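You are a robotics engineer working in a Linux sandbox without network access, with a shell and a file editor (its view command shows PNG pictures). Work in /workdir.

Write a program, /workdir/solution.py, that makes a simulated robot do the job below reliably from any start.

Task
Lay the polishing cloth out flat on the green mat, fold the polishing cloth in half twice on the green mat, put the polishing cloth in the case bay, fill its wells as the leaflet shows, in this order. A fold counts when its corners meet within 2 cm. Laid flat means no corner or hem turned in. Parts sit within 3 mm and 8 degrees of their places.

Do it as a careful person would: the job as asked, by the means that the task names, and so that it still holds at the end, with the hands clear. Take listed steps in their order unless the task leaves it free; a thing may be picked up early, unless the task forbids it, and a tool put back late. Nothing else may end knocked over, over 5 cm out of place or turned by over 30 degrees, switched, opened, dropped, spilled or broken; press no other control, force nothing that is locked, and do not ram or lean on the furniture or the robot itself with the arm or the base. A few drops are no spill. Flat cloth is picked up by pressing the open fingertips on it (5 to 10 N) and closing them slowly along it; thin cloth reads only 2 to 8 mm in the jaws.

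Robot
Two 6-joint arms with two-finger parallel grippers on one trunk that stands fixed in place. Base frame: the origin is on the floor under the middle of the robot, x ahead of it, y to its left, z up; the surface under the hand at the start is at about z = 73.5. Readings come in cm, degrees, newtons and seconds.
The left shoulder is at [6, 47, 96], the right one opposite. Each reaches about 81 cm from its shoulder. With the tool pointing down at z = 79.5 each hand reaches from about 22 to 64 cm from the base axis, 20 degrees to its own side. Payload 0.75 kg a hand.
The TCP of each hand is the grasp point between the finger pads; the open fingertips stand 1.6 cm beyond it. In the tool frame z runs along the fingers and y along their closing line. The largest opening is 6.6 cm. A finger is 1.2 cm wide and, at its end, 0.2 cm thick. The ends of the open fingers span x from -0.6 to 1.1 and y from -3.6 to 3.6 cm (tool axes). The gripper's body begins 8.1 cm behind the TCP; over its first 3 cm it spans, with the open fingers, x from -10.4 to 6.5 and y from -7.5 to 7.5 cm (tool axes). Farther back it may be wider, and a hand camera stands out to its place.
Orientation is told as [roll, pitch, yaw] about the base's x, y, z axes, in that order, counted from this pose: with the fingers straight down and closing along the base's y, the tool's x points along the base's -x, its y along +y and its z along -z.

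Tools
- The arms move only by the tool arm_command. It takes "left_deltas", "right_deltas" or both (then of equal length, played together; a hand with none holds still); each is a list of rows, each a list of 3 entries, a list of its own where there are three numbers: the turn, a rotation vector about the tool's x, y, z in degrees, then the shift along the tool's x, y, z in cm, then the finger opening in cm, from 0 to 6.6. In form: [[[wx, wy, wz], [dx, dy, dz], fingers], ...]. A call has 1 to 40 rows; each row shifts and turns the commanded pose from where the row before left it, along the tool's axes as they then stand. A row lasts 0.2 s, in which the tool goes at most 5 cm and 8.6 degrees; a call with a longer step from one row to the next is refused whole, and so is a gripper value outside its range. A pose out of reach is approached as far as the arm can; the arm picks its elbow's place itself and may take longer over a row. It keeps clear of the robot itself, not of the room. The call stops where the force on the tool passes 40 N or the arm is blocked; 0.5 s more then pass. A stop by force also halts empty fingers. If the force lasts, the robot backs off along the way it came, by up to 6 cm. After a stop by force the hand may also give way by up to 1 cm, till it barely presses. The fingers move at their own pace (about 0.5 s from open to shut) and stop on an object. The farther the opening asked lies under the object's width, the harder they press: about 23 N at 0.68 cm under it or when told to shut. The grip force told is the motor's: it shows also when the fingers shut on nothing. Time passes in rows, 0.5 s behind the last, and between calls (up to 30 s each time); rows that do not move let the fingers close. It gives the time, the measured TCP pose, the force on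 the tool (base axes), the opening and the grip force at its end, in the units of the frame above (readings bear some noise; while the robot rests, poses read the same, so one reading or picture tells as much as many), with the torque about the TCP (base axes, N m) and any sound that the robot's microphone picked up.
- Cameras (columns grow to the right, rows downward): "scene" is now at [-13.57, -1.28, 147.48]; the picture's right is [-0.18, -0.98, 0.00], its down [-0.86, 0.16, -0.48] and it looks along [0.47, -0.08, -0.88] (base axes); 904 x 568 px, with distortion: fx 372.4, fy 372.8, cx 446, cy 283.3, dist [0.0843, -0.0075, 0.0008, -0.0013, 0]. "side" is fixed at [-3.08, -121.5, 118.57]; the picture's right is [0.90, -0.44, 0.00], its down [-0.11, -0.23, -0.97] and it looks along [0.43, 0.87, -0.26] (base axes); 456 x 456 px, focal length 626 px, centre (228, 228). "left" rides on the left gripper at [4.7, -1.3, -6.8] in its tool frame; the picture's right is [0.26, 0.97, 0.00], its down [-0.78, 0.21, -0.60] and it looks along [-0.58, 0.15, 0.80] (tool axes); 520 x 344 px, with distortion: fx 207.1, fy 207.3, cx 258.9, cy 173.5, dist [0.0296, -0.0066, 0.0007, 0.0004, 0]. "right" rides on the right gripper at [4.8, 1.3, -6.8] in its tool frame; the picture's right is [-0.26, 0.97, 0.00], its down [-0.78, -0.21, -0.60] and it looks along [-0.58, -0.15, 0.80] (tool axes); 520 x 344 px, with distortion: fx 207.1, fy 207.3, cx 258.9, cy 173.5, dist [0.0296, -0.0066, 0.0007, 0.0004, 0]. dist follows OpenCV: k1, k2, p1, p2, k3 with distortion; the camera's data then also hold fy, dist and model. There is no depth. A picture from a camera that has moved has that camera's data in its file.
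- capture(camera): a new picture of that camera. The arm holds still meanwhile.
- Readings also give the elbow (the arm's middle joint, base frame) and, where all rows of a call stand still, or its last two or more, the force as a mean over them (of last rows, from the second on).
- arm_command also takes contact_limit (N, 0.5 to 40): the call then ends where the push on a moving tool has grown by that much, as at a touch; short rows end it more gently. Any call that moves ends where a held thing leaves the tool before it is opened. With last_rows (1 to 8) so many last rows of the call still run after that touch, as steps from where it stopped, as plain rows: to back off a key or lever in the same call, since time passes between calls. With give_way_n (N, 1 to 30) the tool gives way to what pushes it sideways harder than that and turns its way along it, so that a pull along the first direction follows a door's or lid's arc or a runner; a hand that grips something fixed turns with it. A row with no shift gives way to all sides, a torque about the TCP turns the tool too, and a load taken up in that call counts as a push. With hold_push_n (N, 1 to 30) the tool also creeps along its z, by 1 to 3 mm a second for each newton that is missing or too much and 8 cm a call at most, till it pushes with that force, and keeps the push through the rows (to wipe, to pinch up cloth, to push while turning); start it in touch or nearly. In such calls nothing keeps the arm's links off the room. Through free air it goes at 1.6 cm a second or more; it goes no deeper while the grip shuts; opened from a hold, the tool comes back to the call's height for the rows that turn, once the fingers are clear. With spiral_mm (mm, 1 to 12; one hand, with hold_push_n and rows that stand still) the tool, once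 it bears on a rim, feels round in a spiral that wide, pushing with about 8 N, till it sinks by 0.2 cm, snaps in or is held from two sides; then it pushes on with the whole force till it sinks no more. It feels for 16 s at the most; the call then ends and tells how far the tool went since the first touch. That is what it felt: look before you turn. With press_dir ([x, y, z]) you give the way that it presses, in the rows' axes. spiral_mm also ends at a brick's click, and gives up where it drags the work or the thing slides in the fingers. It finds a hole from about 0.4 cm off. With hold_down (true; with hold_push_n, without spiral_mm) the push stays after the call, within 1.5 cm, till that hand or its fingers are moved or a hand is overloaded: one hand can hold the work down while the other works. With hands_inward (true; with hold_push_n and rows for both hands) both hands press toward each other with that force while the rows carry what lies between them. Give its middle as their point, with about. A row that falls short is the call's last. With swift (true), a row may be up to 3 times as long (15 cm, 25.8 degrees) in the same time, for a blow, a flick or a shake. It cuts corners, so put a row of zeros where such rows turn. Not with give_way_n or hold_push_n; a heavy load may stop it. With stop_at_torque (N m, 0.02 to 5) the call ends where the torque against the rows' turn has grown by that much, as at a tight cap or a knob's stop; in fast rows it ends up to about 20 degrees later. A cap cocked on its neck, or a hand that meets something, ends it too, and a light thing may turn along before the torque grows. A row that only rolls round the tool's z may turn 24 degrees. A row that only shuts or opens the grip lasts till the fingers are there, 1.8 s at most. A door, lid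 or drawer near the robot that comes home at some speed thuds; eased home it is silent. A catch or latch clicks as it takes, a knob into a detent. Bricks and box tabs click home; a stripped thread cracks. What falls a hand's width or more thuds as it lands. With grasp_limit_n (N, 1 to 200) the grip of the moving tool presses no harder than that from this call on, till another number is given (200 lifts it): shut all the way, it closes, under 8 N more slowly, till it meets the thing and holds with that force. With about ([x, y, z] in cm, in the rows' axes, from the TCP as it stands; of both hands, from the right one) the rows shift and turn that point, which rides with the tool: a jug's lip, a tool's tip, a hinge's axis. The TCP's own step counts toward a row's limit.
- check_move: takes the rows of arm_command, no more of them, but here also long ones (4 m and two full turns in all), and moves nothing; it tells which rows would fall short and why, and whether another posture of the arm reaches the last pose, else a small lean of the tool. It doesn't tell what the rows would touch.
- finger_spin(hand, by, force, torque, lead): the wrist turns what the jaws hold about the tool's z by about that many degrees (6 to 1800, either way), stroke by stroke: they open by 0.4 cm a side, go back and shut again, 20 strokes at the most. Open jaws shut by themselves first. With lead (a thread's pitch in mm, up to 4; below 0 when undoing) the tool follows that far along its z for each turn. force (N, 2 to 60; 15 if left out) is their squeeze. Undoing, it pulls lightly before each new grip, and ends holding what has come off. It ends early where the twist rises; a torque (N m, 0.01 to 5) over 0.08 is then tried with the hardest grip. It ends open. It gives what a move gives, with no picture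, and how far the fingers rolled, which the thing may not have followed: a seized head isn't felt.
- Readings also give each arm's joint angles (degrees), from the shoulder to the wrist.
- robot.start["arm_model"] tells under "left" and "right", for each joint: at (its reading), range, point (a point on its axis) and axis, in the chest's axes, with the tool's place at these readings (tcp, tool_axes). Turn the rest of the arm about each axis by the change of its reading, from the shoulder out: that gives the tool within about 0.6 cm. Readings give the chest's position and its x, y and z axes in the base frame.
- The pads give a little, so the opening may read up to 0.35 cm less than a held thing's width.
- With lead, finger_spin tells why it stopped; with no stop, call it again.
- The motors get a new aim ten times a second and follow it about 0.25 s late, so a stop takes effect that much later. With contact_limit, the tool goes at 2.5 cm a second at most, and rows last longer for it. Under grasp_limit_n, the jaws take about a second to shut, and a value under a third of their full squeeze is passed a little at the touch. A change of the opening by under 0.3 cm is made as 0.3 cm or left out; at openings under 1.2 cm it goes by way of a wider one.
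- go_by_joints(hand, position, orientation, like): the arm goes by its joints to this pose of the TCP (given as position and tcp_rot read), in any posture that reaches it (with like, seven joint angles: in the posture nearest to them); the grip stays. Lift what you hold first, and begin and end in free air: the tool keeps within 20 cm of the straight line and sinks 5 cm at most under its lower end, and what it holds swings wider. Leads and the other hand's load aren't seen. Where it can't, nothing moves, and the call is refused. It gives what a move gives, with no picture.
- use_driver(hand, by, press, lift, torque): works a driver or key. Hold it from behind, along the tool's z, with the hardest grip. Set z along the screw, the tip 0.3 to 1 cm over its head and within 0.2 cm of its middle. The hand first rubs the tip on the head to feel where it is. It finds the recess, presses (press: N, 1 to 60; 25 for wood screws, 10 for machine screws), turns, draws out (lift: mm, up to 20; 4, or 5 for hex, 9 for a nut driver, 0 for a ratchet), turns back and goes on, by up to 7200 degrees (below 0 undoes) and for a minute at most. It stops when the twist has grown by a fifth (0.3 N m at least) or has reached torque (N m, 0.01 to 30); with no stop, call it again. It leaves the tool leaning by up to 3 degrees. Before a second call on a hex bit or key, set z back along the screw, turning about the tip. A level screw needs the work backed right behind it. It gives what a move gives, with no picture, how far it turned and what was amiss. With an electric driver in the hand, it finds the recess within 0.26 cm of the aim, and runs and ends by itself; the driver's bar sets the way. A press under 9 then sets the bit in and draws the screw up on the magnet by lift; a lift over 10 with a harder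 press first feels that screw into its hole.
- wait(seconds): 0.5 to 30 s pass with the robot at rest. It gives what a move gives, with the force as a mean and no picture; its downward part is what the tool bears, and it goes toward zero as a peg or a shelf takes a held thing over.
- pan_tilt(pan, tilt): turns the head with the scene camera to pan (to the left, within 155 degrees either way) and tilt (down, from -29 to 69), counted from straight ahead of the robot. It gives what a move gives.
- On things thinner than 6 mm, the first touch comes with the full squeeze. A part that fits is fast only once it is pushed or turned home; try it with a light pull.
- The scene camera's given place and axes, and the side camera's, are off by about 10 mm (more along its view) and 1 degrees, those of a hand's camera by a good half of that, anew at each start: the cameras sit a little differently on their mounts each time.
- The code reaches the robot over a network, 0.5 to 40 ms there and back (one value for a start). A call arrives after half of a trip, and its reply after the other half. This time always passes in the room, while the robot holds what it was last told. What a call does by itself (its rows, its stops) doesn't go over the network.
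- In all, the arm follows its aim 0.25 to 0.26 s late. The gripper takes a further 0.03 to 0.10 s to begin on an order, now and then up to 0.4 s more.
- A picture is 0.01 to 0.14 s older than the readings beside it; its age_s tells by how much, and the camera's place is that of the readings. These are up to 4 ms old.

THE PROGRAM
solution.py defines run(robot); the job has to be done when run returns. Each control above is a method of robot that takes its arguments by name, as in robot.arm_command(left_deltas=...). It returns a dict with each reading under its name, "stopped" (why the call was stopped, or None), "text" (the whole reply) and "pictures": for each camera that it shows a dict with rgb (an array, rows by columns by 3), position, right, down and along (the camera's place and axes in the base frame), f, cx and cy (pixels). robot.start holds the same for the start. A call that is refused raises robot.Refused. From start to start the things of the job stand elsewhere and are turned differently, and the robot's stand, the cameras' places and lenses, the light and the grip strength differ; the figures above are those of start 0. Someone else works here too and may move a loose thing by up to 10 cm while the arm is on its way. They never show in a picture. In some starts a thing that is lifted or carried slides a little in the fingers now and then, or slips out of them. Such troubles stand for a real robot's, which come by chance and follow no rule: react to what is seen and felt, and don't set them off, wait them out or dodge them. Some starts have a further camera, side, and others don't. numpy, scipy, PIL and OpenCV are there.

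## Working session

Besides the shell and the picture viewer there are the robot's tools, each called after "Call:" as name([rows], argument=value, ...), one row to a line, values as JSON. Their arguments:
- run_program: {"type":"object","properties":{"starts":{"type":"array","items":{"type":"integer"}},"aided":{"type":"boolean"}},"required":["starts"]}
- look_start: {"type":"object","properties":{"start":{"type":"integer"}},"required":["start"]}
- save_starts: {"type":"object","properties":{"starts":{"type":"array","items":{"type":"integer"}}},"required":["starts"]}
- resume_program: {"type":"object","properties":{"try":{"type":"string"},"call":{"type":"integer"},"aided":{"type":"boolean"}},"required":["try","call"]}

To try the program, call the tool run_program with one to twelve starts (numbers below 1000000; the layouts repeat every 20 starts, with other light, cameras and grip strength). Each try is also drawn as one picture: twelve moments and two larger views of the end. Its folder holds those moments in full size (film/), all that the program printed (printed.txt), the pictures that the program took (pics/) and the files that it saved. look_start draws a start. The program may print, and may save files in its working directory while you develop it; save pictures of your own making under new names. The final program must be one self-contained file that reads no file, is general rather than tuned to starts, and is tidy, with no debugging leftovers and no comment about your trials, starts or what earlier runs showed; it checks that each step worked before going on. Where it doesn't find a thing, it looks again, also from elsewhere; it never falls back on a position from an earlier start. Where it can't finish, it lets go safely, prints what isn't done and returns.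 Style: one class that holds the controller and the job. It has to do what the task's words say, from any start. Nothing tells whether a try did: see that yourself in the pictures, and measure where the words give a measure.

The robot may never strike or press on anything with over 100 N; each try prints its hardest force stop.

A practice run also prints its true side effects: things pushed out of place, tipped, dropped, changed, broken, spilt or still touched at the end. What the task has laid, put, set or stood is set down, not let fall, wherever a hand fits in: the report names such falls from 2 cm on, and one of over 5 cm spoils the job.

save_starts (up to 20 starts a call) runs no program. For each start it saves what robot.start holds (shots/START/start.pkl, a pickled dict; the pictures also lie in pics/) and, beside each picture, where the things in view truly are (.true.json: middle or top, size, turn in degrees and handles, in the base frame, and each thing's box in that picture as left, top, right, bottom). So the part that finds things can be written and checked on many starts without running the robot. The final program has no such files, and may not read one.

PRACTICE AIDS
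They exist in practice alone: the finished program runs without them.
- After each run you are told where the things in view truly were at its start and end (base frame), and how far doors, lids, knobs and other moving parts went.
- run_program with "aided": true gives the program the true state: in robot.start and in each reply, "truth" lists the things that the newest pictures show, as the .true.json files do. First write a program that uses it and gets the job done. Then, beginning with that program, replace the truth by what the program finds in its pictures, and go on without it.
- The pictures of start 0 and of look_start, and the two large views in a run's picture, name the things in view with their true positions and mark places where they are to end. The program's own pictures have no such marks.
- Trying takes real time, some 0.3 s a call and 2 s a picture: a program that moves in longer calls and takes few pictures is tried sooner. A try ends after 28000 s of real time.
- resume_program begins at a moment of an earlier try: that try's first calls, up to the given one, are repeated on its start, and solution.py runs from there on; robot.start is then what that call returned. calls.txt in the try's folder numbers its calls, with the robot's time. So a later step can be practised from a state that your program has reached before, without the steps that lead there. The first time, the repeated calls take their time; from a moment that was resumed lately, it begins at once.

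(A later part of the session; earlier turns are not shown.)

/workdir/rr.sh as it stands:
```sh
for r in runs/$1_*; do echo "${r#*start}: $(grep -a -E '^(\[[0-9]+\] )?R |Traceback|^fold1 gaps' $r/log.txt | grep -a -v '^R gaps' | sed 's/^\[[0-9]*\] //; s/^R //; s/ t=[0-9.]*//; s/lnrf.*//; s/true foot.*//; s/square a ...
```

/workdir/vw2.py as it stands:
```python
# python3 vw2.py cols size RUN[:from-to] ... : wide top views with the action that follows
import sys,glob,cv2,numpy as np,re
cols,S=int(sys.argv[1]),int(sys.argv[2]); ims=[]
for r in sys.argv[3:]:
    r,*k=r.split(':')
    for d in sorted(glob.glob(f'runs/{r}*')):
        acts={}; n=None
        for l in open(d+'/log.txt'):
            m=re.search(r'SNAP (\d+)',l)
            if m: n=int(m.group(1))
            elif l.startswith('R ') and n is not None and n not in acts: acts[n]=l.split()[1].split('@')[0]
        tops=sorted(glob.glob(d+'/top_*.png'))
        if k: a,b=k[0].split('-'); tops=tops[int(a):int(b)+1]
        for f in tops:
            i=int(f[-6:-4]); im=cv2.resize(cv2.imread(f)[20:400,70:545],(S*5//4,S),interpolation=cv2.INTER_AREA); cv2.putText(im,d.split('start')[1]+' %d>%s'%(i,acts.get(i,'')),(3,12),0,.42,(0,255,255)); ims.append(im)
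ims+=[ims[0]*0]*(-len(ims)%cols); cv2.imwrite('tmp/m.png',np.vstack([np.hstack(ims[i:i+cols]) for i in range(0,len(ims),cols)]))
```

Call:
run_program(starts=[845,857,847,854,840,842,844,846,850,856,858,859], aided=true)

```text
start 845: the program ran to its end; ended at 648 s after 506 calls; force stops 4, the hardest at 45 N; side effects: none; picture: runs/122_start845/film.png
truly, at the start (base frame, cm): polishing cloth middle [56.5, 47.8, 74.9], its own corners [[56.3, 56.7, 71.7], [51.7, 49.4, 73.6], [50.8, 36.8, 73.6], [62.8, 47.9, 73.6]], 28% lying open; green mat top [56.0, 16.0, 73.7], turned -90.0 degrees; case bay top [61.5, -15.0, 73.9], turned -90.0 degrees; lens spray middle [44.5, -11.1, 77.9], turned 142.0 degrees; dust blower middle [38.8, -13.1, 77.9], turned -10.0 degrees; swab tube middle [43.3, -22.1, 77.3], turned 38.0 degrees; dusting brush middle [48.4, -39.2, 77.1], turned 141.0 degrees; grease pot middle [37.8, -19.6, 75.3], turned -93.0 degrees; colour filter middle [46.4, -27.6, 75.1], turned 33.0 degrees; colour filter middle [37.2, -29.1, 75.1], turned -14.0 degrees; narrow copper plate middle [42.0, -39.5, 74.9], turned -90.0 degrees
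truly, at the end (base frame, cm): polishing cloth middle [56.4, 19.2, 74.0], its own corners [[39.1, 9.1, 74.3], [48.1, 36.2, 74.6], [74.7, 27.2, 74.0], [60.3, 2.0, 74.7]], 87% lying open; green mat top [56.0, 16.0, 73.7], turned -90.0 degrees; case bay top [61.5, -15.0, 73.9], turned -90.0 degrees; lens spray middle [44.5, -11.1, 77.9], turned 142.0 degrees; dust blower middle [38.8, -13.1, 77.9], turned -10.0 degrees; swab tube middle [43.3, -22.1, 77.3], turned 38.0 degrees; dusting brush middle [48.4, -39.2, 77.1], turned 141.0 degrees; grease pot middle [37.8, -19.6, 75.3], turned -93.0 degrees; colour filter middle [46.4, -27.6, 75.1], turned 33.0 degrees; colour filter middle [37.2, -29.1, 75.1], turned -14.0 degrees; wide copper plate middle [42.0, -44.5, 74.9], turned -90.0 degrees; wide copper plate middle [42.0, -51.3, 74.9], turned -90.0 degrees; narrow copper plate middle [42.0, -39.5, 74.9], turned -90.0 degrees; plate rest middle [42.0, -48.5, 74.1], turned 0.0 degrees; narrow copper plate middle [42.0, -56.7, 74.9], turned -90.0 degrees; lower cell frame middle [52.0, -50.0, 74.1], turned -90.0 degrees

start 857: the program ran to its end; ended at 670 s after 487 calls; force stops 1, the hardest at 40 N; side effects: none; picture: runs/122_start857/film.png
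truly, at the start (base frame, cm): polishing cloth middle [44.2, 39.7, 74.5], its own corners [[40.0, 45.6, 63.8], [41.1, 39.7, 73.6], [39.2, 27.4, 73.6], [52.0, 40.5, 73.6]], 22% lying open; green mat top [46.0, 6.0, 73.7], turned -90.0 degrees; case bay top [51.5, -25.0, 73.9], turned -90.0 degrees; lens spray middle [26.7, -16.2, 77.9], turned -145.0 degrees; dust blower middle [31.6, -36.1, 77.9], turned 172.0 degrees; swab tube middle [31.1, -28.8, 77.3], turned 33.0 degrees; dusting brush middle [38.8, -39.2, 77.1], turned -89.0 degrees; grease pot middle [33.9, -17.9, 75.3], turned -84.0 degrees; colour filter middle [27.8, -42.2, 75.1], turned -81.0 degrees; colour filter middle [36.6, -24.0, 75.1], turned -114.0 degrees; optics care case middle [51.5, -30.0, 74.7], turned -90.0 degrees; narrow copper plate middle [32.0, -49.5, 74.9], turned -90.0 degrees
truly, at the end (base frame, cm): polishing cloth middle [44.7, 6.9, 74.1], its own corners [[29.7, -7.1, 73.8], [58.3, -6.1, 75.7], [54.0, 18.0, 74.2], [34.4, 21.4, 74.2]], 89% lying open; green mat top [46.0, 6.0, 73.7], turned -90.0 degrees; case bay top [51.5, -25.0, 73.9], turned -90.0 degrees; lens spray middle [26.7, -16.2, 77.9], turned -145.0 degrees; dust blower middle [31.6, -36.1, 77.9], turned 172.0 degrees; swab tube middle [31.1, -28.8, 77.3], turned 33.0 degrees; dusting brush middle [38.8, -39.2, 77.1], turned -89.0 degrees; grease pot middle [33.9, -17.9, 75.3], turned -84.0 degrees; colour filter middle [27.8, -42.2, 75.1], turned -81.0 degrees; colour filter middle [36.6, -24.0, 75.1], turned -114.0 degrees; narrow copper plate middle [32.0, -49.5, 74.9], turned -90.0 degrees; wide copper plate middle [32.0, -54.5, 74.9], turned -90.0 degrees; plate rest middle [32.0, -58.5, 74.1], turned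 0.0 degrees; wide copper plate middle [32.0, -61.3, 74.9], turned -90.0 degrees; narrow copper plate middle [32.0, -66.7, 74.9], turned -90.0 degrees; lower cell frame middle [42.0, -60.0, 74.1], turned -90.0 degrees

start 847: the program ran to its end; ended at 273 s after 207 calls; force stops 0; side effects: none; picture: runs/122_start847/film.png
truly, at the start (base frame, cm): polishing cloth middle [44.8, 22.6, 75.2], its own corners [[48.9, 28.4, 74.7], [41.8, 24.7, 73.6], [36.3, 14.6, 73.8], [55.6, 21.6, 73.6]], 25% lying open; green mat top [51.0, -4.0, 73.7], turned -90.0 degrees; case bay top [56.5, -35.0, 73.9], turned -90.0 degrees; lens spray middle [33.5, -46.0, 77.9], turned -143.0 degrees; dust blower middle [41.6, -35.1, 77.9], turned -109.0 degrees; swab tube middle [30.6, -26.1, 77.3], turned -20.0 degrees; dusting brush middle [32.9, -50.8, 77.1], turned 14.0 degrees; grease pot middle [36.7, -27.6, 75.3], turned 53.0 degrees; colour filter middle [40.0, -41.1, 75.1], turned -78.0 degrees; colour filter middle [34.5, -39.5, 75.1], turned -114.0 degrees; optics care case middle [56.5, -40.0, 74.7], turned -90.0 degrees; narrow copper plate middle [37.0, -59.5, 74.9], turned -90.0 degrees; wide copper plate middle [37.0, -64.5, 74.9], turned -90.0 degrees; plate rest middle [37.0, -68.5, 74.1], turned 0.0 degrees
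truly, at the end (base frame, cm): polishing cloth middle [56.7, -35.8, 74.3], its own corners [[63.9, -28.5, 74.3], [63.5, -28.9, 74.2], [63.7, -29.1, 74.0], [63.4, -28.7, 74.9]], 26% lying open; green mat top [51.0, -4.0, 73.7], turned -90.0 degrees; case bay top [56.5, -35.0, 73.9], turned -90.0 degrees; lens spray middle [33.5, -46.0, 77.9], turned -143.0 degrees; dust blower middle [41.6, -35.1, 77.9], turned -109.0 degrees; swab tube middle [30.6, -26.1, 77.3], turned -20.0 degrees; dusting brush middle [32.9, -50.8, 77.1], turned 14.0 degrees; grease pot middle [36.7, -27.6, 75.3], turned 53.0 degrees; colour filter middle [40.0, -41.1, 75.1], turned -78.0 degrees; colour filter middle [34.5, -39.5, 75.1], turned -114.0 degrees; narrow copper plate middle [37.0, -59.5, 74.9], turned -90.0 degrees; wide copper plate middle [37.0, -64.5, 74.9], turned -90.0 degrees; plate rest middle [37.0, -68.5, 74.1], turned 0.0 degrees; wide copper plate middle [37.0, -71.3, 74.9], turned -90.0 degrees; narrow copper plate middle [37.0, -76.7, 74.9], turned -90.0 degrees

start 854: the program ran to its end; ended at 642 s after 494 calls; force stops 0; side effects: none; picture: runs/122_start854/film.png
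truly, at the start (base frame, cm): polishing cloth middle [50.5, 41.1, 75.2], its own corners [[55.3, 47.3, 74.3], [47.7, 43.9, 73.6], [41.7, 31.7, 73.8], [60.2, 39.8, 73.6]], 26% lying open; green mat top [46.0, 16.0, 73.7], turned -90.0 degrees; case bay top [51.5, -15.0, 73.9], turned -90.0 degrees; lens spray middle [36.8, -15.5, 77.9], turned 145.0 degrees; dust blower middle [30.0, -13.3, 77.9], turned 38.0 degrees; swab tube middle [35.0, -6.5, 77.3], turned -136.0 degrees; dusting brush middle [35.0, -24.1, 77.1], turned -80.0 degrees; grease pot middle [29.6, -20.7, 75.3], turned 160.0 degrees; colour filter middle [29.1, -28.4, 75.1], turned -61.0 degrees; colour filter middle [36.7, -32.0, 75.1], turned 147.0 degrees; optics care case middle [51.5, -20.0, 74.7], turned -90.0 degrees; narrow copper plate middle [32.0, -39.5, 74.9], turned -90.0 degrees; wide copper plate middle [32.0, -44.5, 74.9], turned -90.0 degrees
truly, at the end (base frame, cm): polishing cloth middle [43.5, 16.4, 74.0], its own corners [[55.4, 2.6, 73.8], [29.1, 1.5, 74.3], [28.5, 31.3, 74.1], [58.1, 30.9, 73.8]], 94% lying open; green mat top [46.0, 16.0, 73.7], turned -90.0 degrees; case bay top [51.5, -15.0, 73.9], turned -90.0 degrees; lens spray middle [36.8, -15.5, 77.9], turned 145.0 degrees; dust blower middle [30.0, -13.3, 77.9], turned 38.0 degrees; swab tube middle [35.0, -6.5, 77.3], turned -136.0 degrees; dusting brush middle [35.0, -24.1, 77.1], turned -80.0 degrees; grease pot middle [29.6, -20.7, 75.3], turned 160.0 degrees; colour filter middle [29.1, -28.4, 75.1], turned -61.0 degrees; colour filter middle [36.7, -32.0, 75.1], turned 147.0 degrees; wide copper plate middle [32.0, -44.5, 74.9], turned -90.0 degrees; wide copper plate middle [32.0, -51.3, 74.9], turned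 -90.0 degrees; narrow copper plate middle [32.0, -39.5, 74.9], turned -90.0 degrees; plate rest middle [32.0, -48.5, 74.1], turned 0.0 degrees; narrow copper plate middle [32.0, -56.7, 74.9], turned -90.0 degrees; lower cell frame middle [42.0, -50.0, 74.1], turned -90.0 degrees

start 840: the program ran to its end; ended at 617 s after 495 calls; force stops 6, the hardest at 42 N; side effects: none; picture: runs/122_start840/film.png
truly, at the start (base frame, cm): polishing cloth middle [51.6, 38.3, 74.9], its own corners [[55.9, 45.3, 72.0], [48.5, 39.7, 73.6], [42.5, 30.1, 73.6], [62.6, 35.6, 73.6]], 27% lying open; green mat top [51.0, 6.0, 73.7], turned -90.0 degrees; case bay top [56.5, -25.0, 73.9], turned -90.0 degrees; lens spray middle [32.7, -27.9, 77.9], turned 76.0 degrees; dust blower middle [41.3, -27.2, 77.9], turned -83.0 degrees; swab tube middle [33.1, -17.2, 77.3], turned -169.0 degrees; dusting brush middle [42.0, -33.4, 77.1], turned -109.0 degrees; grease pot middle [41.3, -20.6, 75.3], turned 159.0 degrees; colour filter middle [36.6, -38.0, 75.1], turned -121.0 degrees; colour filter middle [49.2, -49.6, 75.1], turned 172.0 degrees; optics care case middle [56.5, -30.0, 74.7], turned -90.0 degrees; narrow copper plate middle [37.0, -49.5, 74.9], turned -90.0 degrees; wide copper plate middle [37.0, -54.5, 74.9], turned -90.0 degrees
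truly, at the end (base frame, cm): polishing cloth middle [56.5, -26.5, 74.3], its own corners [[62.9, -19.0, 74.6], [62.6, -19.4, 75.4], [63.1, -19.2, 74.3], [63.1, -19.0, 74.5]], 26% lying open; green mat top [51.0, 6.0, 73.7], turned -90.0 degrees; case bay top [56.5, -25.0, 73.9], turned -90.0 degrees; lens spray middle [32.7, -27.9, 77.9], turned 76.0 degrees; dust blower middle [41.3, -27.2, 77.9], turned -83.0 degrees; swab tube middle [33.1, -17.2, 77.3], turned -169.0 degrees; dusting brush middle [42.0, -33.4, 77.1], turned -109.0 degrees; grease pot middle [41.3, -20.6, 75.3], turned 159.0 degrees; colour filter middle [36.6, -38.0, 75.1], turned -121.0 degrees; colour filter middle [49.2, -49.6, 75.1], turned 172.0 degrees; narrow copper plate middle [37.0, -49.5, 74.9], turned -90.0 degrees; wide copper plate middle [37.0, -54.5, 74.9], turned -90.0 degrees; plate rest middle [37.0, -58.5, 74.1], turned 0.0 degrees; wide copper plate middle [37.0, -61.3, 74.9], turned -90.0 degrees; narrow copper plate middle [37.0, -66.7, 74.9], turned -90.0 degrees; lower cell frame middle [47.0, -60.0, 74.1], turned -90.0 degrees

start 842: the program ran to its end; ended at 642 s after 524 calls; force stops 1, the hardest at 40 N; side effects: none; picture: runs/122_start842/film.png
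truly, at the start (base frame, cm): polishing cloth middle [46.0, 44.3, 74.4], its own corners [[39.6, 51.6, 64.7], [42.0, 45.5, 73.6], [42.3, 31.7, 73.6], [53.0, 46.0, 73.8]], 24% lying open; green mat top [46.0, 11.0, 73.7], turned -90.0 degrees; case bay top [51.5, -20.0, 73.9], turned -90.0 degrees; lens spray middle [27.3, -31.9, 77.9], turned 96.0 degrees; dust blower middle [34.7, -25.3, 77.9], turned -6.0 degrees; swab tube middle [39.6, -44.9, 77.3], turned 174.0 degrees; dusting brush middle [33.4, -31.0, 77.1], turned 92.0 degrees; grease pot middle [27.3, -12.3, 75.3], turned -8.0 degrees; colour filter middle [34.8, -18.8, 75.1], turned -117.0 degrees; colour filter middle [34.9, -37.1, 75.1], turned 33.0 degrees; optics care case middle [51.5, -25.0, 74.7], turned -90.0 degrees; narrow copper plate middle [32.0, -44.5, 74.9], turned -90.0 degrees
truly, at the end (base frame, cm): polishing cloth middle [33.8, 36.1, 73.6], its own corners [[54.9, 36.5, 74.0], [29.1, 45.2, 73.6], [20.7, 35.9, 64.9], [28.5, 44.3, 75.3]], 36% lying open; green mat top [46.0, 11.0, 73.7], turned -90.0 degrees; case bay top [51.5, -20.0, 73.9], turned -90.0 degrees; lens spray middle [27.3, -31.9, 77.9], turned 96.0 degrees; dust blower middle [34.7, -25.3, 77.9], turned -6.0 degrees; swab tube middle [39.6, -44.9, 77.3], turned 174.0 degrees; dusting brush middle [33.4, -31.0, 77.1], turned 92.0 degrees; grease pot middle [27.3, -12.3, 75.3], turned -8.0 degrees; colour filter middle [34.8, -18.8, 75.1], turned -117.0 degrees; colour filter middle [34.9, -37.1, 75.1], turned 33.0 degrees; narrow copper plate middle [32.0, -44.5, 74.9], turned -90.0 degrees; wide copper plate middle [32.0, -49.5, 74.9], turned -90.0 degrees; wide copper plate middle [32.0, -56.3, 74.9], turned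 -90.0 degrees; plate rest middle [32.0, -53.5, 74.1], turned 0.0 degrees; narrow copper plate middle [32.0, -61.7, 74.9], turned -90.0 degrees; lower cell frame middle [42.0, -55.0, 74.1], turned -90.0 degrees

start 844: the program ran to its end; ended at 672 s after 527 calls; force stops 2, the hardest at 40 N; side effects: none; picture: runs/122_start844/film.png
truly, at the start (base frame, cm): polishing cloth middle [50.1, 27.2, 75.3], its own corners [[50.8, 34.2, 73.6], [46.3, 26.8, 73.6], [49.2, 13.9, 73.8], [59.5, 32.4, 73.6]], 26% lying open; green mat top [51.0, 1.0, 73.7], turned -90.0 degrees; case bay top [56.5, -30.0, 73.9], turned -90.0 degrees; lens spray middle [31.9, -44.8, 77.9], turned -91.0 degrees; dust blower middle [39.4, -31.6, 77.9], turned 161.0 degrees; swab tube middle [41.1, -40.1, 77.3], turned 78.0 degrees; dusting brush middle [38.8, -25.9, 77.1], turned -176.0 degrees; grease pot middle [33.8, -20.1, 75.3], turned -129.0 degrees; colour filter middle [33.2, -39.1, 75.1], turned -27.0 degrees; colour filter middle [32.5, -31.4, 75.1], turned -113.0 degrees; optics care case middle [56.5, -35.0, 74.7], turned -90.0 degrees; narrow copper plate middle [37.0, -54.5, 74.9], turned -90.0 degrees; wide copper plate middle [37.0, -59.5, 74.9], turned -90.0 degrees; plate rest middle [37.0, -63.5, 74.1], turned 0.0 degrees
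truly, at the end (base frame, cm): polishing cloth middle [46.5, 0.6, 73.8], its own corners [[32.3, -14.7, 74.3], [31.6, 15.1, 73.6], [61.1, 15.1, 73.8], [61.3, -12.7, 73.8]], 100% lying open; green mat top [51.0, 1.0, 73.7], turned -90.0 degrees; case bay top [56.5, -30.0, 73.9], turned -90.0 degrees; lens spray middle [31.9, -44.8, 77.9], turned -91.0 degrees; dust blower middle [39.4, -31.6, 77.9], turned 161.0 degrees; swab tube middle [41.1, -40.1, 77.3], turned 78.0 degrees; dusting brush middle [38.8, -25.9, 77.1], turned -176.0 degrees; grease pot middle [33.8, -20.1, 75.3], turned -129.0 degrees; colour filter middle [33.2, -39.1, 75.1], turned -27.0 degrees; colour filter middle [32.5, -31.4, 75.1], turned -113.0 degrees; narrow copper plate middle [37.0, -54.5, 74.9], turned -90.0 degrees; wide copper plate middle [37.0, -59.5, 74.9], turned -90.0 degrees; plate rest middle [37.0, -63.5, 74.1], turned 0.0 degrees; wide copper plate middle [37.0, -66.3, 74.9], turned -90.0 degrees; narrow copper plate middle [37.0, -71.7, 74.9], turned -90.0 degrees; lower cell frame middle [47.0, -65.0, 74.1], turned -90.0 degrees

start 846: the program ran to its end; ended at 437 s after 338 calls; force stops 1, the hardest at 40 N; side effects: none; picture: runs/122_start846/film.png
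truly, at the start (base frame, cm): polishing cloth middle [48.8, 33.4, 75.1], its own corners [[54.1, 39.4, 74.1], [46.3, 36.4, 73.6], [38.2, 24.5, 73.8], [60.5, 33.7, 73.6]], 31% lying open; green mat top [46.0, 6.0, 73.7], turned -90.0 degrees; case bay top [51.5, -25.0, 73.9], turned -90.0 degrees; lens spray middle [27.2, -37.0, 77.9], turned 3.0 degrees; dust blower middle [35.7, -38.6, 77.9], turned -172.0 degrees; swab tube middle [27.4, -18.0, 77.3], turned 63.0 degrees; dusting brush middle [33.2, -16.8, 77.1], turned 59.0 degrees; grease pot middle [36.1, -29.6, 75.3], turned 61.0 degrees; colour filter middle [42.9, -48.6, 75.1], turned 167.0 degrees; colour filter middle [29.4, -22.8, 75.1], turned -178.0 degrees; optics care case middle [51.5, -30.0, 74.7], turned -90.0 degrees
truly, at the end (base frame, cm): polishing cloth middle [51.5, -26.3, 74.3], its own corners [[57.8, -18.3, 74.4], [56.5, -20.2, 74.3], [57.7, -18.7, 74.0], [57.7, -18.3, 74.7]], 26% lying open; green mat top [46.0, 6.0, 73.7], turned -90.0 degrees; case bay top [51.5, -25.0, 73.9], turned -90.0 degrees; lens spray middle [27.2, -37.0, 77.9], turned 3.0 degrees; dust blower middle [35.7, -38.6, 77.9], turned -172.0 degrees; swab tube middle [27.4, -18.0, 77.3], turned 63.0 degrees; dusting brush middle [33.2, -16.8, 77.1], turned 59.0 degrees; grease pot middle [36.1, -29.6, 75.3], turned 61.0 degrees; colour filter middle [42.9, -48.6, 75.1], turned 167.0 degrees; colour filter middle [29.4, -22.8, 75.1], turned -178.0 degrees; narrow copper plate middle [32.0, -49.5, 74.9], turned -90.0 degrees; wide copper plate middle [32.0, -54.5, 74.9], turned -90.0 degrees; plate rest middle [32.0, -58.5, 74.1], turned 0.0 degrees; wide copper plate middle [32.0, -61.3, 74.9], turned -90.0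 degrees; narrow copper plate middle [32.0, -66.7, 74.9], turned -90.0 degrees; lower cell frame middle [42.0, -60.0, 74.1], turned -90.0 degrees

start 850: the program ran to its end; ended at 709 s after 568 calls; force stops 2, the hardest at 40 N; side effects: none; picture: runs/122_start850/film.png
truly, at the start (base frame, cm): polishing cloth middle [52.9, 33.4, 75.2], its own corners [[55.7, 40.6, 74.0], [49.8, 33.8, 73.6], [48.8, 22.7, 73.8], [61.7, 35.8, 73.6]], 23% lying open; green mat top [46.0, 11.0, 73.7], turned -90.0 degrees; case bay top [51.5, -20.0, 73.9], turned -90.0 degrees; lens spray middle [38.0, -10.2, 77.9], turned 1.0 degrees; dust blower middle [35.4, -16.2, 77.9], turned -94.0 degrees; swab tube middle [35.5, -36.8, 77.3], turned -8.0 degrees; dusting brush middle [28.3, -29.5, 77.1], turned -26.0 degrees; grease pot middle [29.6, -22.3, 75.3], turned -70.0 degrees; colour filter middle [34.4, -31.9, 75.1], turned 98.0 degrees; colour filter middle [28.8, -14.8, 75.1], turned 86.0 degrees; optics care case middle [51.5, -25.0, 74.7], turned -90.0 degrees; narrow copper plate middle [32.0, -44.5, 74.9], turned -90.0 degrees; wide copper plate middle [32.0, -49.5, 74.9], turned -90.0 degrees; plate rest middle [32.0, -53.5, 74.1], turned 0.0 degrees
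truly, at the end (base frame, cm): polishing cloth middle [36.8, 8.6, 74.0], its own corners [[22.7, 23.2, 74.5], [51.5, 22.0, 73.8], [48.9, -7.0, 73.8], [21.6, -4.2, 74.0]], 92% lying open; green mat top [46.0, 11.0, 73.7], turned -90.0 degrees; case bay top [51.5, -20.0, 73.9], turned -90.0 degrees; lens spray middle [38.0, -10.2, 77.9], turned 2.0 degrees; dust blower middle [35.4, -16.2, 77.9], turned -94.0 degrees; swab tube middle [35.5, -36.8, 77.3], turned -8.0 degrees; dusting brush middle [28.3, -29.5, 77.1], turned -26.0 degrees; grease pot middle [29.6, -22.3, 75.3], turned -70.0 degrees; colour filter middle [34.4, -31.9, 75.1], turned 98.0 degrees; colour filter middle [28.8, -14.8, 75.1], turned 86.0 degrees; wide copper plate middle [32.0, -49.5, 74.9], turned -90.0 degrees; narrow copper plate middle [32.0, -44.5, 74.9], turned -90.0 degrees; wide copper plate middle [32.0, -56.3, 74.9], turned -90.0 degrees; plate rest middle [32.0, -53.5, 74.1], turned 0.0 degrees; narrow copper plate middle [32.0, -61.7, 74.9], turned -90.0 degrees; lower cell frame middle [42.0, -55.0, 74.1], turned -90.0 degrees

start 856: the program ran to its end; ended at 440 s after 348 calls; force stops 1, the hardest at 40 N; side effects: none; picture: runs/122_start856/film.png
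truly, at the start (base frame, cm): polishing cloth middle [53.9, 31.5, 75.1], its own corners [[58.1, 37.3, 74.4], [50.8, 34.1, 73.6], [44.6, 22.0, 73.8], [65.3, 31.5, 73.6]], 29% lying open; green mat top [51.0, 6.0, 73.7], turned -90.0 degrees; case bay top [56.5, -25.0, 73.9], turned -90.0 degrees; lens spray middle [40.6, -23.8, 77.9], turned 167.0 degrees; dust blower middle [41.1, -33.0, 77.9], turned -13.0 degrees; swab tube middle [41.8, -40.3, 77.3], turned -88.0 degrees; dusting brush middle [33.5, -27.0, 77.1], turned 90.0 degrees; grease pot middle [31.8, -33.6, 75.3], turned 25.0 degrees; colour filter middle [59.1, -48.8, 75.1], turned -75.0 degrees; colour filter middle [41.3, -15.7, 75.1], turned 53.0 degrees
truly, at the end (base frame, cm): polishing cloth middle [55.7, -26.0, 74.4], its own corners [[62.2, -18.1, 74.6], [61.5, -18.5, 74.1], [61.9, -18.6, 74.0], [61.1, -18.2, 74.7]], 26% lying open; green mat top [51.0, 6.0, 73.7], turned -90.0 degrees; case bay top [56.5, -25.0, 73.9], turned -90.0 degrees; lens spray middle [40.6, -23.8, 77.9], turned 167.0 degrees; dust blower middle [41.1, -33.0, 77.9], turned -13.0 degrees; swab tube middle [41.8, -40.3, 77.3], turned -88.0 degrees; dusting brush middle [33.5, -27.0, 77.1], turned 90.0 degrees; grease pot middle [31.8, -33.6, 75.3], turned 25.0 degrees; colour filter middle [59.1, -48.8, 75.1], turned -75.0 degrees; colour filter middle [41.3, -15.7, 75.1], turned 53.0 degrees; narrow copper plate middle [37.0, -49.5, 74.9], turned -90.0 degrees; wide copper plate middle [37.0, -54.5, 74.9], turned -90.0 degrees; plate rest middle [37.0, -58.5, 74.1], turned 0.0 degrees; wide copper plate middle [37.0, -61.3, 74.9], turned -90.0 degrees; narrow copper plate middle [37.0, -66.7, 74.9], turned -90.0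 degrees; lower cell frame middle [47.0, -60.0, 74.1], turned -90.0 degrees

start 858: the program ran to its end; ended at 635 s after 493 calls; force stops 2, the hardest at 40 N; side effects: none; picture: runs/122_start858/film.png
truly, at the start (base frame, cm): polishing cloth middle [54.7, 29.1, 75.2], its own corners [[58.4, 35.3, 74.8], [51.5, 30.9, 73.6], [46.8, 17.5, 73.8], [65.4, 31.6, 73.6]], 29% lying open; green mat top [51.0, 1.0, 73.7], turned -90.0 degrees; case bay top [56.5, -30.0, 73.9], turned -90.0 degrees; lens spray middle [42.5, -37.4, 77.9], turned -29.0 degrees; dust blower middle [39.7, -30.0, 77.9], turned 77.0 degrees; swab tube middle [30.9, -32.7, 77.3], turned 176.0 degrees; dusting brush middle [33.3, -27.3, 77.1], turned 138.0 degrees; grease pot middle [33.4, -38.2, 75.3], turned -158.0 degrees; colour filter middle [34.6, -45.6, 75.1], turned -137.0 degrees; colour filter middle [37.0, -22.0, 75.1], turned 104.0 degrees; optics care case middle [56.5, -35.0, 74.7], turned -90.0 degrees; narrow copper plate middle [37.0, -54.5, 74.9], turned -90.0 degrees; wide copper plate middle [37.0, -59.5, 74.9], turned -90.0 degrees; plate rest middle [37.0, -63.5, 74.1], turned 0.0 degrees; lower cell frame middle [47.0, -65.0, 74.1], turned -90.0 degrees; wide copper plate middle [37.0, -66.3, 74.9], turned -90.0 degrees
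truly, at the end (base frame, cm): polishing cloth middle [44.1, 8.7, 74.8], its own corners [[51.6, 17.2, 73.8], [46.3, 24.7, 74.9], [43.2, 6.4, 73.8], [42.4, 0.9, 74.8]], 44% lying open; green mat top [51.0, 1.0, 73.7], turned -90.0 degrees; case bay top [56.5, -30.0, 73.9], turned -90.0 degrees; lens spray middle [42.5, -37.4, 77.9], turned -29.0 degrees; dust blower middle [39.7, -30.0, 77.9], turned 77.0 degrees; swab tube middle [30.9, -32.7, 77.3], turned 176.0 degrees; dusting brush middle [33.3, -27.3, 77.1], turned 138.0 degrees; grease pot middle [33.4, -38.2, 75.3], turned -158.0 degrees; colour filter middle [34.6, -45.6, 75.1], turned -137.0 degrees; colour filter middle [37.0, -22.0, 75.1], turned 104.0 degrees; narrow copper plate middle [37.0, -54.5, 74.9], turned -90.0 degrees; wide copper plate middle [37.0, -59.5, 74.9], turned -90.0 degrees; plate rest middle [37.0, -63.5, 74.1], turned 0.0 degrees; wide copper plate middle [37.0, -66.3, 74.9], turned -90.0 degrees; narrow copper plate middle [37.0, -71.7, 74.9], turned -90.0 degrees; lower cell frame middle [47.0, -65.0, 74.1], turned -90.0 degrees

start 859: the program ran to its end; ended at 443 s after 354 calls; force stops 2, the hardest at 40 N; side effects: none; picture: runs/122_start859/film.png
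truly, at the start (base frame, cm): polishing cloth middle [54.1, 36.4, 74.0], its own corners [[49.9, 42.3, 64.3], [50.6, 35.6, 73.6], [52.3, 21.6, 73.6], [65.8, 40.3, 70.2]], 29% lying open; green mat top [51.0, 1.0, 73.7], turned -90.0 degrees; case bay top [56.5, -30.0, 73.9], turned -90.0 degrees; lens spray middle [33.3, -28.9, 77.9], turned -7.0 degrees; dust blower middle [39.3, -36.7, 77.9], turned -105.0 degrees; swab tube middle [30.3, -50.6, 77.3], turned -45.0 degrees; dusting brush middle [41.6, -29.7, 77.1], turned -76.0 degrees; grease pot middle [38.9, -44.9, 75.3], turned -172.0 degrees; colour filter middle [31.4, -34.9, 75.1], turned -80.0 degrees; colour filter middle [37.0, -22.0, 75.1], turned 81.0 degrees; optics care case middle [56.5, -35.0, 74.7], turned -90.0 degrees; narrow copper plate middle [37.0, -54.5, 74.9], turned -90.0 degrees; wide copper plate middle [37.0, -59.5, 74.9], turned -90.0 degrees; plate rest middle [37.0, -63.5, 74.1], turned 0.0 degrees
truly, at the end (base frame, cm): polishing cloth middle [56.3, -30.8, 74.3], its own corners [[63.1, -23.2, 74.6], [62.7, -23.7, 74.4], [62.9, -23.6, 74.0], [63.0, -23.3, 74.8]], 26% lying open; green mat top [51.0, 1.0, 73.7], turned -90.0 degrees; case bay top [56.5, -30.0, 73.9], turned -90.0 degrees; lens spray middle [33.3, -28.9, 77.9], turned -7.0 degrees; dust blower middle [39.3, -36.7, 77.9], turned -105.0 degrees; swab tube middle [30.3, -50.6, 77.3], turned -45.0 degrees; dusting brush middle [41.6, -29.7, 77.1], turned -76.0 degrees; grease pot middle [38.9, -44.9, 75.3], turned -172.0 degrees; colour filter middle [31.4, -34.9, 75.1], turned -80.0 degrees; colour filter middle [37.0, -22.0, 75.1], turned 81.0 degrees; narrow copper plate middle [37.0, -54.5, 74.9], turned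 -90.0 degrees; wide copper plate middle [37.0, -59.5, 74.9], turned -90.0 degrees; plate rest middle [37.0, -63.5, 74.1], turned 0.0 degrees; wide copper plate middle [37.0, -66.3, 74.9], turned -90.0 degrees; narrow copper plate middle [37.0, -71.7, 74.9], turned -90.0 degrees; lower cell frame middle [47.0, -65.0, 74.1], turned -90.0 degrees
```

```bash
cd /workdir && ./rr.sh 122 1900 | sed 's/bare [0-9.]*|//g'
```

```text
840: draw|draw|A@140/33.7|B@187/29.0|pull|flat@216 a857 |F1 True 0.20/0.24 a439 [15.  30.8]  @254 #6|g 0.8 0.5|unfold-strip|bared False 2.8 2.5|A@314/30.1|flat@318 a873 |F1 True 0.27 a442 [15.2 30.2]  @367 #9|g 1.5 0.9|F2 False 0.17/0.17 a384 [15.9 26.8]  @409 #10|unfold-strip|bared True 1.9 2.9|A@468/31.1|flat@475 a862 |F1 True 0.20/0.20 a442 [14.9 30.5]  @509 #13|g 0.7 0.9|sq|F2 True 0.17/0.31 a217 [15.1 15.8] SP 1.24 @570 #14|stow True 0.37 a235 [15.8 15.9] SP 1.22 @605 #15|in bay: area 235|neat? step 0.36 angle 92 blunt 0.2 sides [15.2 15.7]|MEET True|timeout|

842: draw|A@93/29.0|spread|pull|flat@151 a876 |F1 True 0.23/0.23 a447 [15.2 30.3]  @184 #5|g 0.8 0.4|F2 False 0.23/0.30 a400 [16.1 27.2]  @231 #6|unfold-strip|bared True 3.7 2.9|A-fail@279/32.1|A@377/36.4|B@434/26.6|pull|pull|pull|pull|pull|A@632(b)/41.1|timeout|

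844: draw|A@102/28.6|pull|flat@132 a879 |F1 True 0.22/0.27 a442 [15.1 30.1]  @170 #4|g 0.8 0.5|F2 False 0.22/0.27 a390 [16.  26.7]  @215 #5|unfold-strip|bared True 4.0 3.2|A@272/29.1|pull|flat@301 a876 |F1 True 0.22/0.29 a438 [14.9 30.1]  @337 #9|g 0.7 0.4|sq|F2 True 0.22/0.30 a230 [15.4 15.6] SP 2.04 @390 #10|stow False 0.19 a234 [15.8 15.9] SP 2.32 @439 #11|stow False 0.19 a237 [15.3 16.5] SP 3.33 @488 #12|unfold-square 0.24 @513|A@569/33.2|B@615/28.3|A@664/29.9|timeout|

845: draw|A@101/31.7|pull|pull|B@221/28.6|pull|B@296/29.4|pull|draw|A@411/33.8|pull|pull|spread|draw|A@579/33.6|pull|pull|timeout|

846: draw|A@94/28.9|spread|flat@124 a870 |F1 True 0.26/0.26 a445 [15.1 30.3]  @161 #4|g 1.0 0.5|F2 False 0.17/0.22 a393 [16.3 26.7]  @204 #5|unfold-strip|bared True 3.7 3.0|A@265/29.0|pull|flat@298 a876 |F1 True 0.22/0.24 a449 [15.1 30.2]  @332 #9|g 2.3 0.4|sq|F2 True 0.19/0.24 a232 [15.2 15.9] SP 2.57 @389 #10|stow True 0.38 a240 [15.8 15.9] SP 2.30 @426 #11|in bay: area 240|neat? step 0.36 angle 88 blunt 0.2 sides [15.1 15.6]|MEET True|timeout|

847: draw|A@98/28.3|spread|flat@132 a863 |F1 True 0.21/0.27 a443 [15.  30.3]  @165 #4|g 0.7 0.8|sq|F2 True 0.27/0.39 a229 [15.2 15.7] SP 1.86 @230 #5|stow True 0.42 a232 [15.7 15.9] SP 1.03 @261 #6|in bay: area 232|neat? step 0.52 angle 92 blunt 0.2 sides [15.5 15.5]|MEET True|timeout|

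850: draw|draw|B@137/29.0|pull|flat@169 a874 |F1 True 0.27/0.30 a447 [15.1 30.7]  @204 #5|g 1.0 1.1|F2 False 0.27/0.30 a386 [16.  26.8]  @249 #6|unfold-strip|bared True 1.0 0.8|A@295/30.6|B@351/27.7|A@398/29.1|flat@404 a870 |F1 True 0.27/0.23 a445 [15.3 31. ]  @439 #11|g 1.5 0.8|unfold-strip|bared False 1.5 0.8|A@481/29.7|A@536(b)/40.2|B@584/27.8|B@702/26.7|timeout|

854: draw|A@98/28.2|spread|pull|pull|pull|pull|flat@252 a845 |F1 True 0.28/0.22 a439 [16.  30.6]  @288 #8|g 3.1 1.5|unfold-strip|bared False 0.9 4.3|A-fail@313/-|draw|B@391/25.4|A@449/35.2|A@509(b)/40.2|draw|B@584/26.6|pull|back|timeout|

856: draw|A@94/29.0|pull|flat@128 a871 |F1 True 0.28/0.22 a446 [15.2 30.3]  @162 #4|g 0.6 0.3|F2 False 0.25/0.25 a397 [15.7 27.1]  @210 #5|unfold-strip|bared True 4.0 3.1|A@275/28.8|spread|flat@306 a875 |F1 True 0.28/0.22 a446 [15.  30.2]  @339 #9|g 0.5 0.7|sq|F2 True 0.20/0.28 a224 [15.8 16. ] SP 1.88 @391 #10|stow True 0.31 a222 [15.4 16.1] SP 1.14 @428 #11|in bay: area 222|neat? step 0.58 angle 86 blunt 0.2 sides [15.4 15.4]|MEET True|timeout|

857: draw|A@105/28.2|B@150/27.0|A@222/28.6|pull|B@294/29.1|pull|pull|pull|A@434/40.8|draw|draw|draw|draw|draw|A@660/29.0|timeout|

858: draw|A@91/28.0|spread|flat@123 a865 |F1 True 0.26/0.23 a446 [15.1 30.3]  @156 #4|g 0.9 0.3|F2 False 0.16/0.26 a381 [16.5 26.4]  @200 #5|unfold-strip|bared True 3.8 3.2|A@264/27.8|spread|flat@296 a870 |F1 True 0.21/0.27 a446 [15.  30.4]  @330 #9|g 1.1 0.9|sq|F2 True 0.20/0.23 a243 [15.5 17.6] SP 3.77 @382 #10|unfold-square 0.16 @419|A@478/40.8|draw|A-fail@556/32.1|draw|timeout|

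859: draw|A@101/28.6|spread|flat@135 a873 |F1 True 0.27/0.27 a445 [15.  30.4]  @169 #4|g 0.8 0.5|F2 False 0.24/0.27 a382 [15.8 26.5]  @212 #5|unfold-strip|bared True 4.2 2.6|A@276/30.7|spread|flat@307 a871 |F1 True 0.27/0.24 a440 [15.1 30. ]  @341 #9|g 0.8 0.4|sq|F2 True 0.24/0.30 a226 [15.2 15.9] SP 0.99 @396 #10|stow True 0.43 a233 [15.8 15.9] SP 0.86 @431 #11|in bay: area 233|neat? step 0.54 angle 88 blunt 0.2 sides [15.2 15.3]|MEET True|timeout|
```

```bash
cd /workdir && python3 sq.py 4 18 122_start846:8,9,10,11 122_start840:5,6 122_start850:10,11 122_start844:10,11,12 122_start858:10; grep -a -E "SNAP (8|9|10) " -A1 runs/122_start846/log.txt | cut -c1-330;  grep -a -E "SNAP 6 " -A1 runs/122_start840/log.txt | cut -c1-330
```

```text
[231] SNAP 8 see t=297.9 [[-17.4, 15.9, 0.1], [-16.4, -13.4, 0.7], [12.8, -13.3, 0.7], [12.3, 16.4, 0.2]] top 74.4 open 1.0
    area 876 sides 29.9 30.3 over -1.1 | [12.5 16.5] y-134 a86 b0.3 r32,32 d0.1 | [ 13.  -13.6] y134 a82 b0.3 r32,32 d0.2 | [-17.5  16. ] y-44 a84 b0.4 r32,32 d0.4 | [-16.2 -13.6] y48 a97 b0.4 r32,30 d0.6
--
[257] SNAP 9 see t=332.5 [[-1.1, 14.7, 0.1], [-2.8, -13.3, 0.1], [-1.2, -14.7, 0.9], [-1.0, 15.0, 0.3]] top 74.7 open 0.49
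    area 449 sides 15.1 30.2 over -2.7 | [ -0.7 -14.8] y136 a91 b0.1 r32,16 d0.1 | [-0.6 15.2] y-134 a86 b0.4 r17,32 d0.2 | [-15.6  15. ] y-44 a92 b0.4 r32,16 d0.3 | [-15.5 -15.1] y45 a90 b0.4 r16,32 d0.3
--
[304] SNAP 10 see t=389.4 [[2.8, 10.9, 0.6], [1.2, 8.9, 0.4], [2.5, 10.2, 0.1], [2.7, 10.9, 0.9]] top 75.4 open 0.27
    area 232 sides 15.2 15.9 over -6.2 | [ 3.6 11.1] y-136 a88 b0.4 r17,17 d0.1 | [ 3.6 -3.9] y136 a83 b0.4 r17,17 d0.5 | [-12.1  -3.8] y45 a89 b0.5 r17,16 d0.6 | [-12.2  11.3] y-44 a89 b0.6 r16,16 d0.8
[190] SNAP 6 see t=253.8 [[-4.9, 15.0, 0.3], [-4.9, 14.5, 0.1], [-4.9, -15.4, 0.5], [-4.8, -14.6, 0.7]] top 75.9 open 0.51
    area 439 sides 15.0 30.8 over 1.0 | [-4.5 15.2] y-133 a89 b0.3 r16,32 d0.0 | [-19.6  14.2] y-35 a94 b0.3 r32,8 d0.2 | [ -4.3 -15.3] y133 a97 b0.3 r19,14 d0.4 | [-17.5 -15.3] y49 a104 b0.2 r13,11 d0.7
```

View /workdir/tmp/m.png

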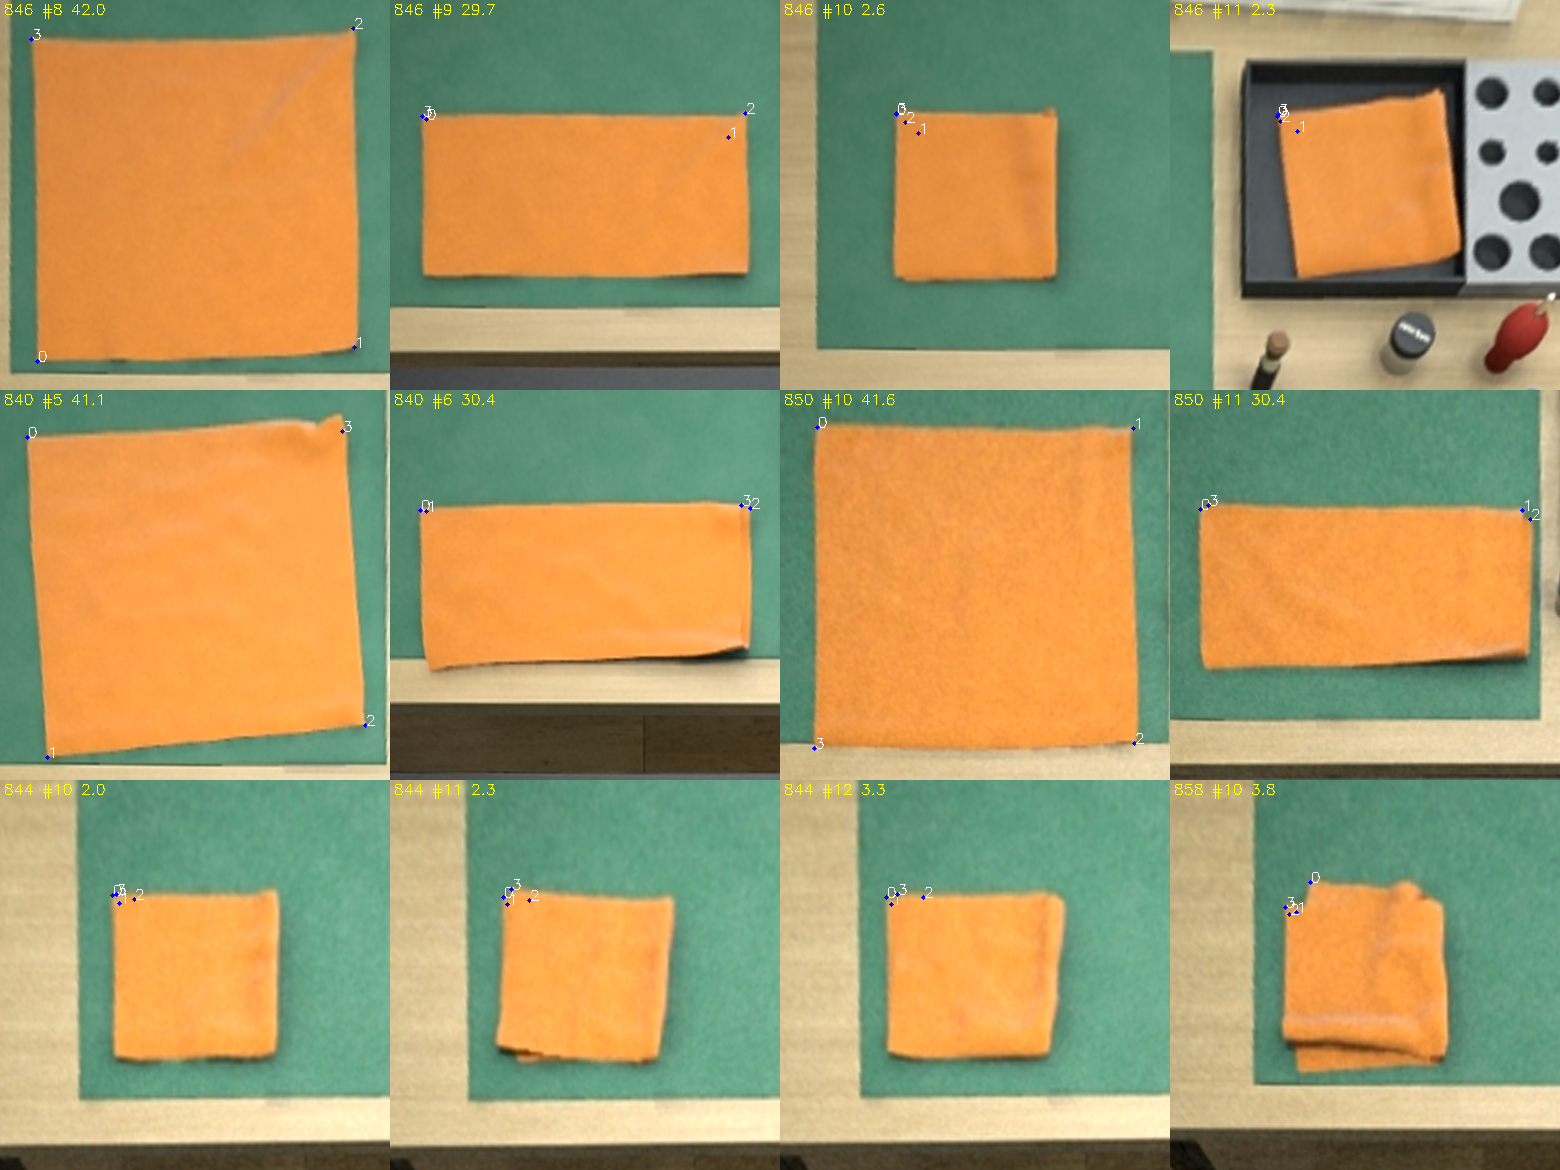

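```bash
cd /workdir && python3 vw2.py 11 145 122_start857:1-16 122_start845:2-17 122_start850:12-16 122_start842:7-16 122_start854:9-17 122_start858:11-15
```

```text
(no output)
```

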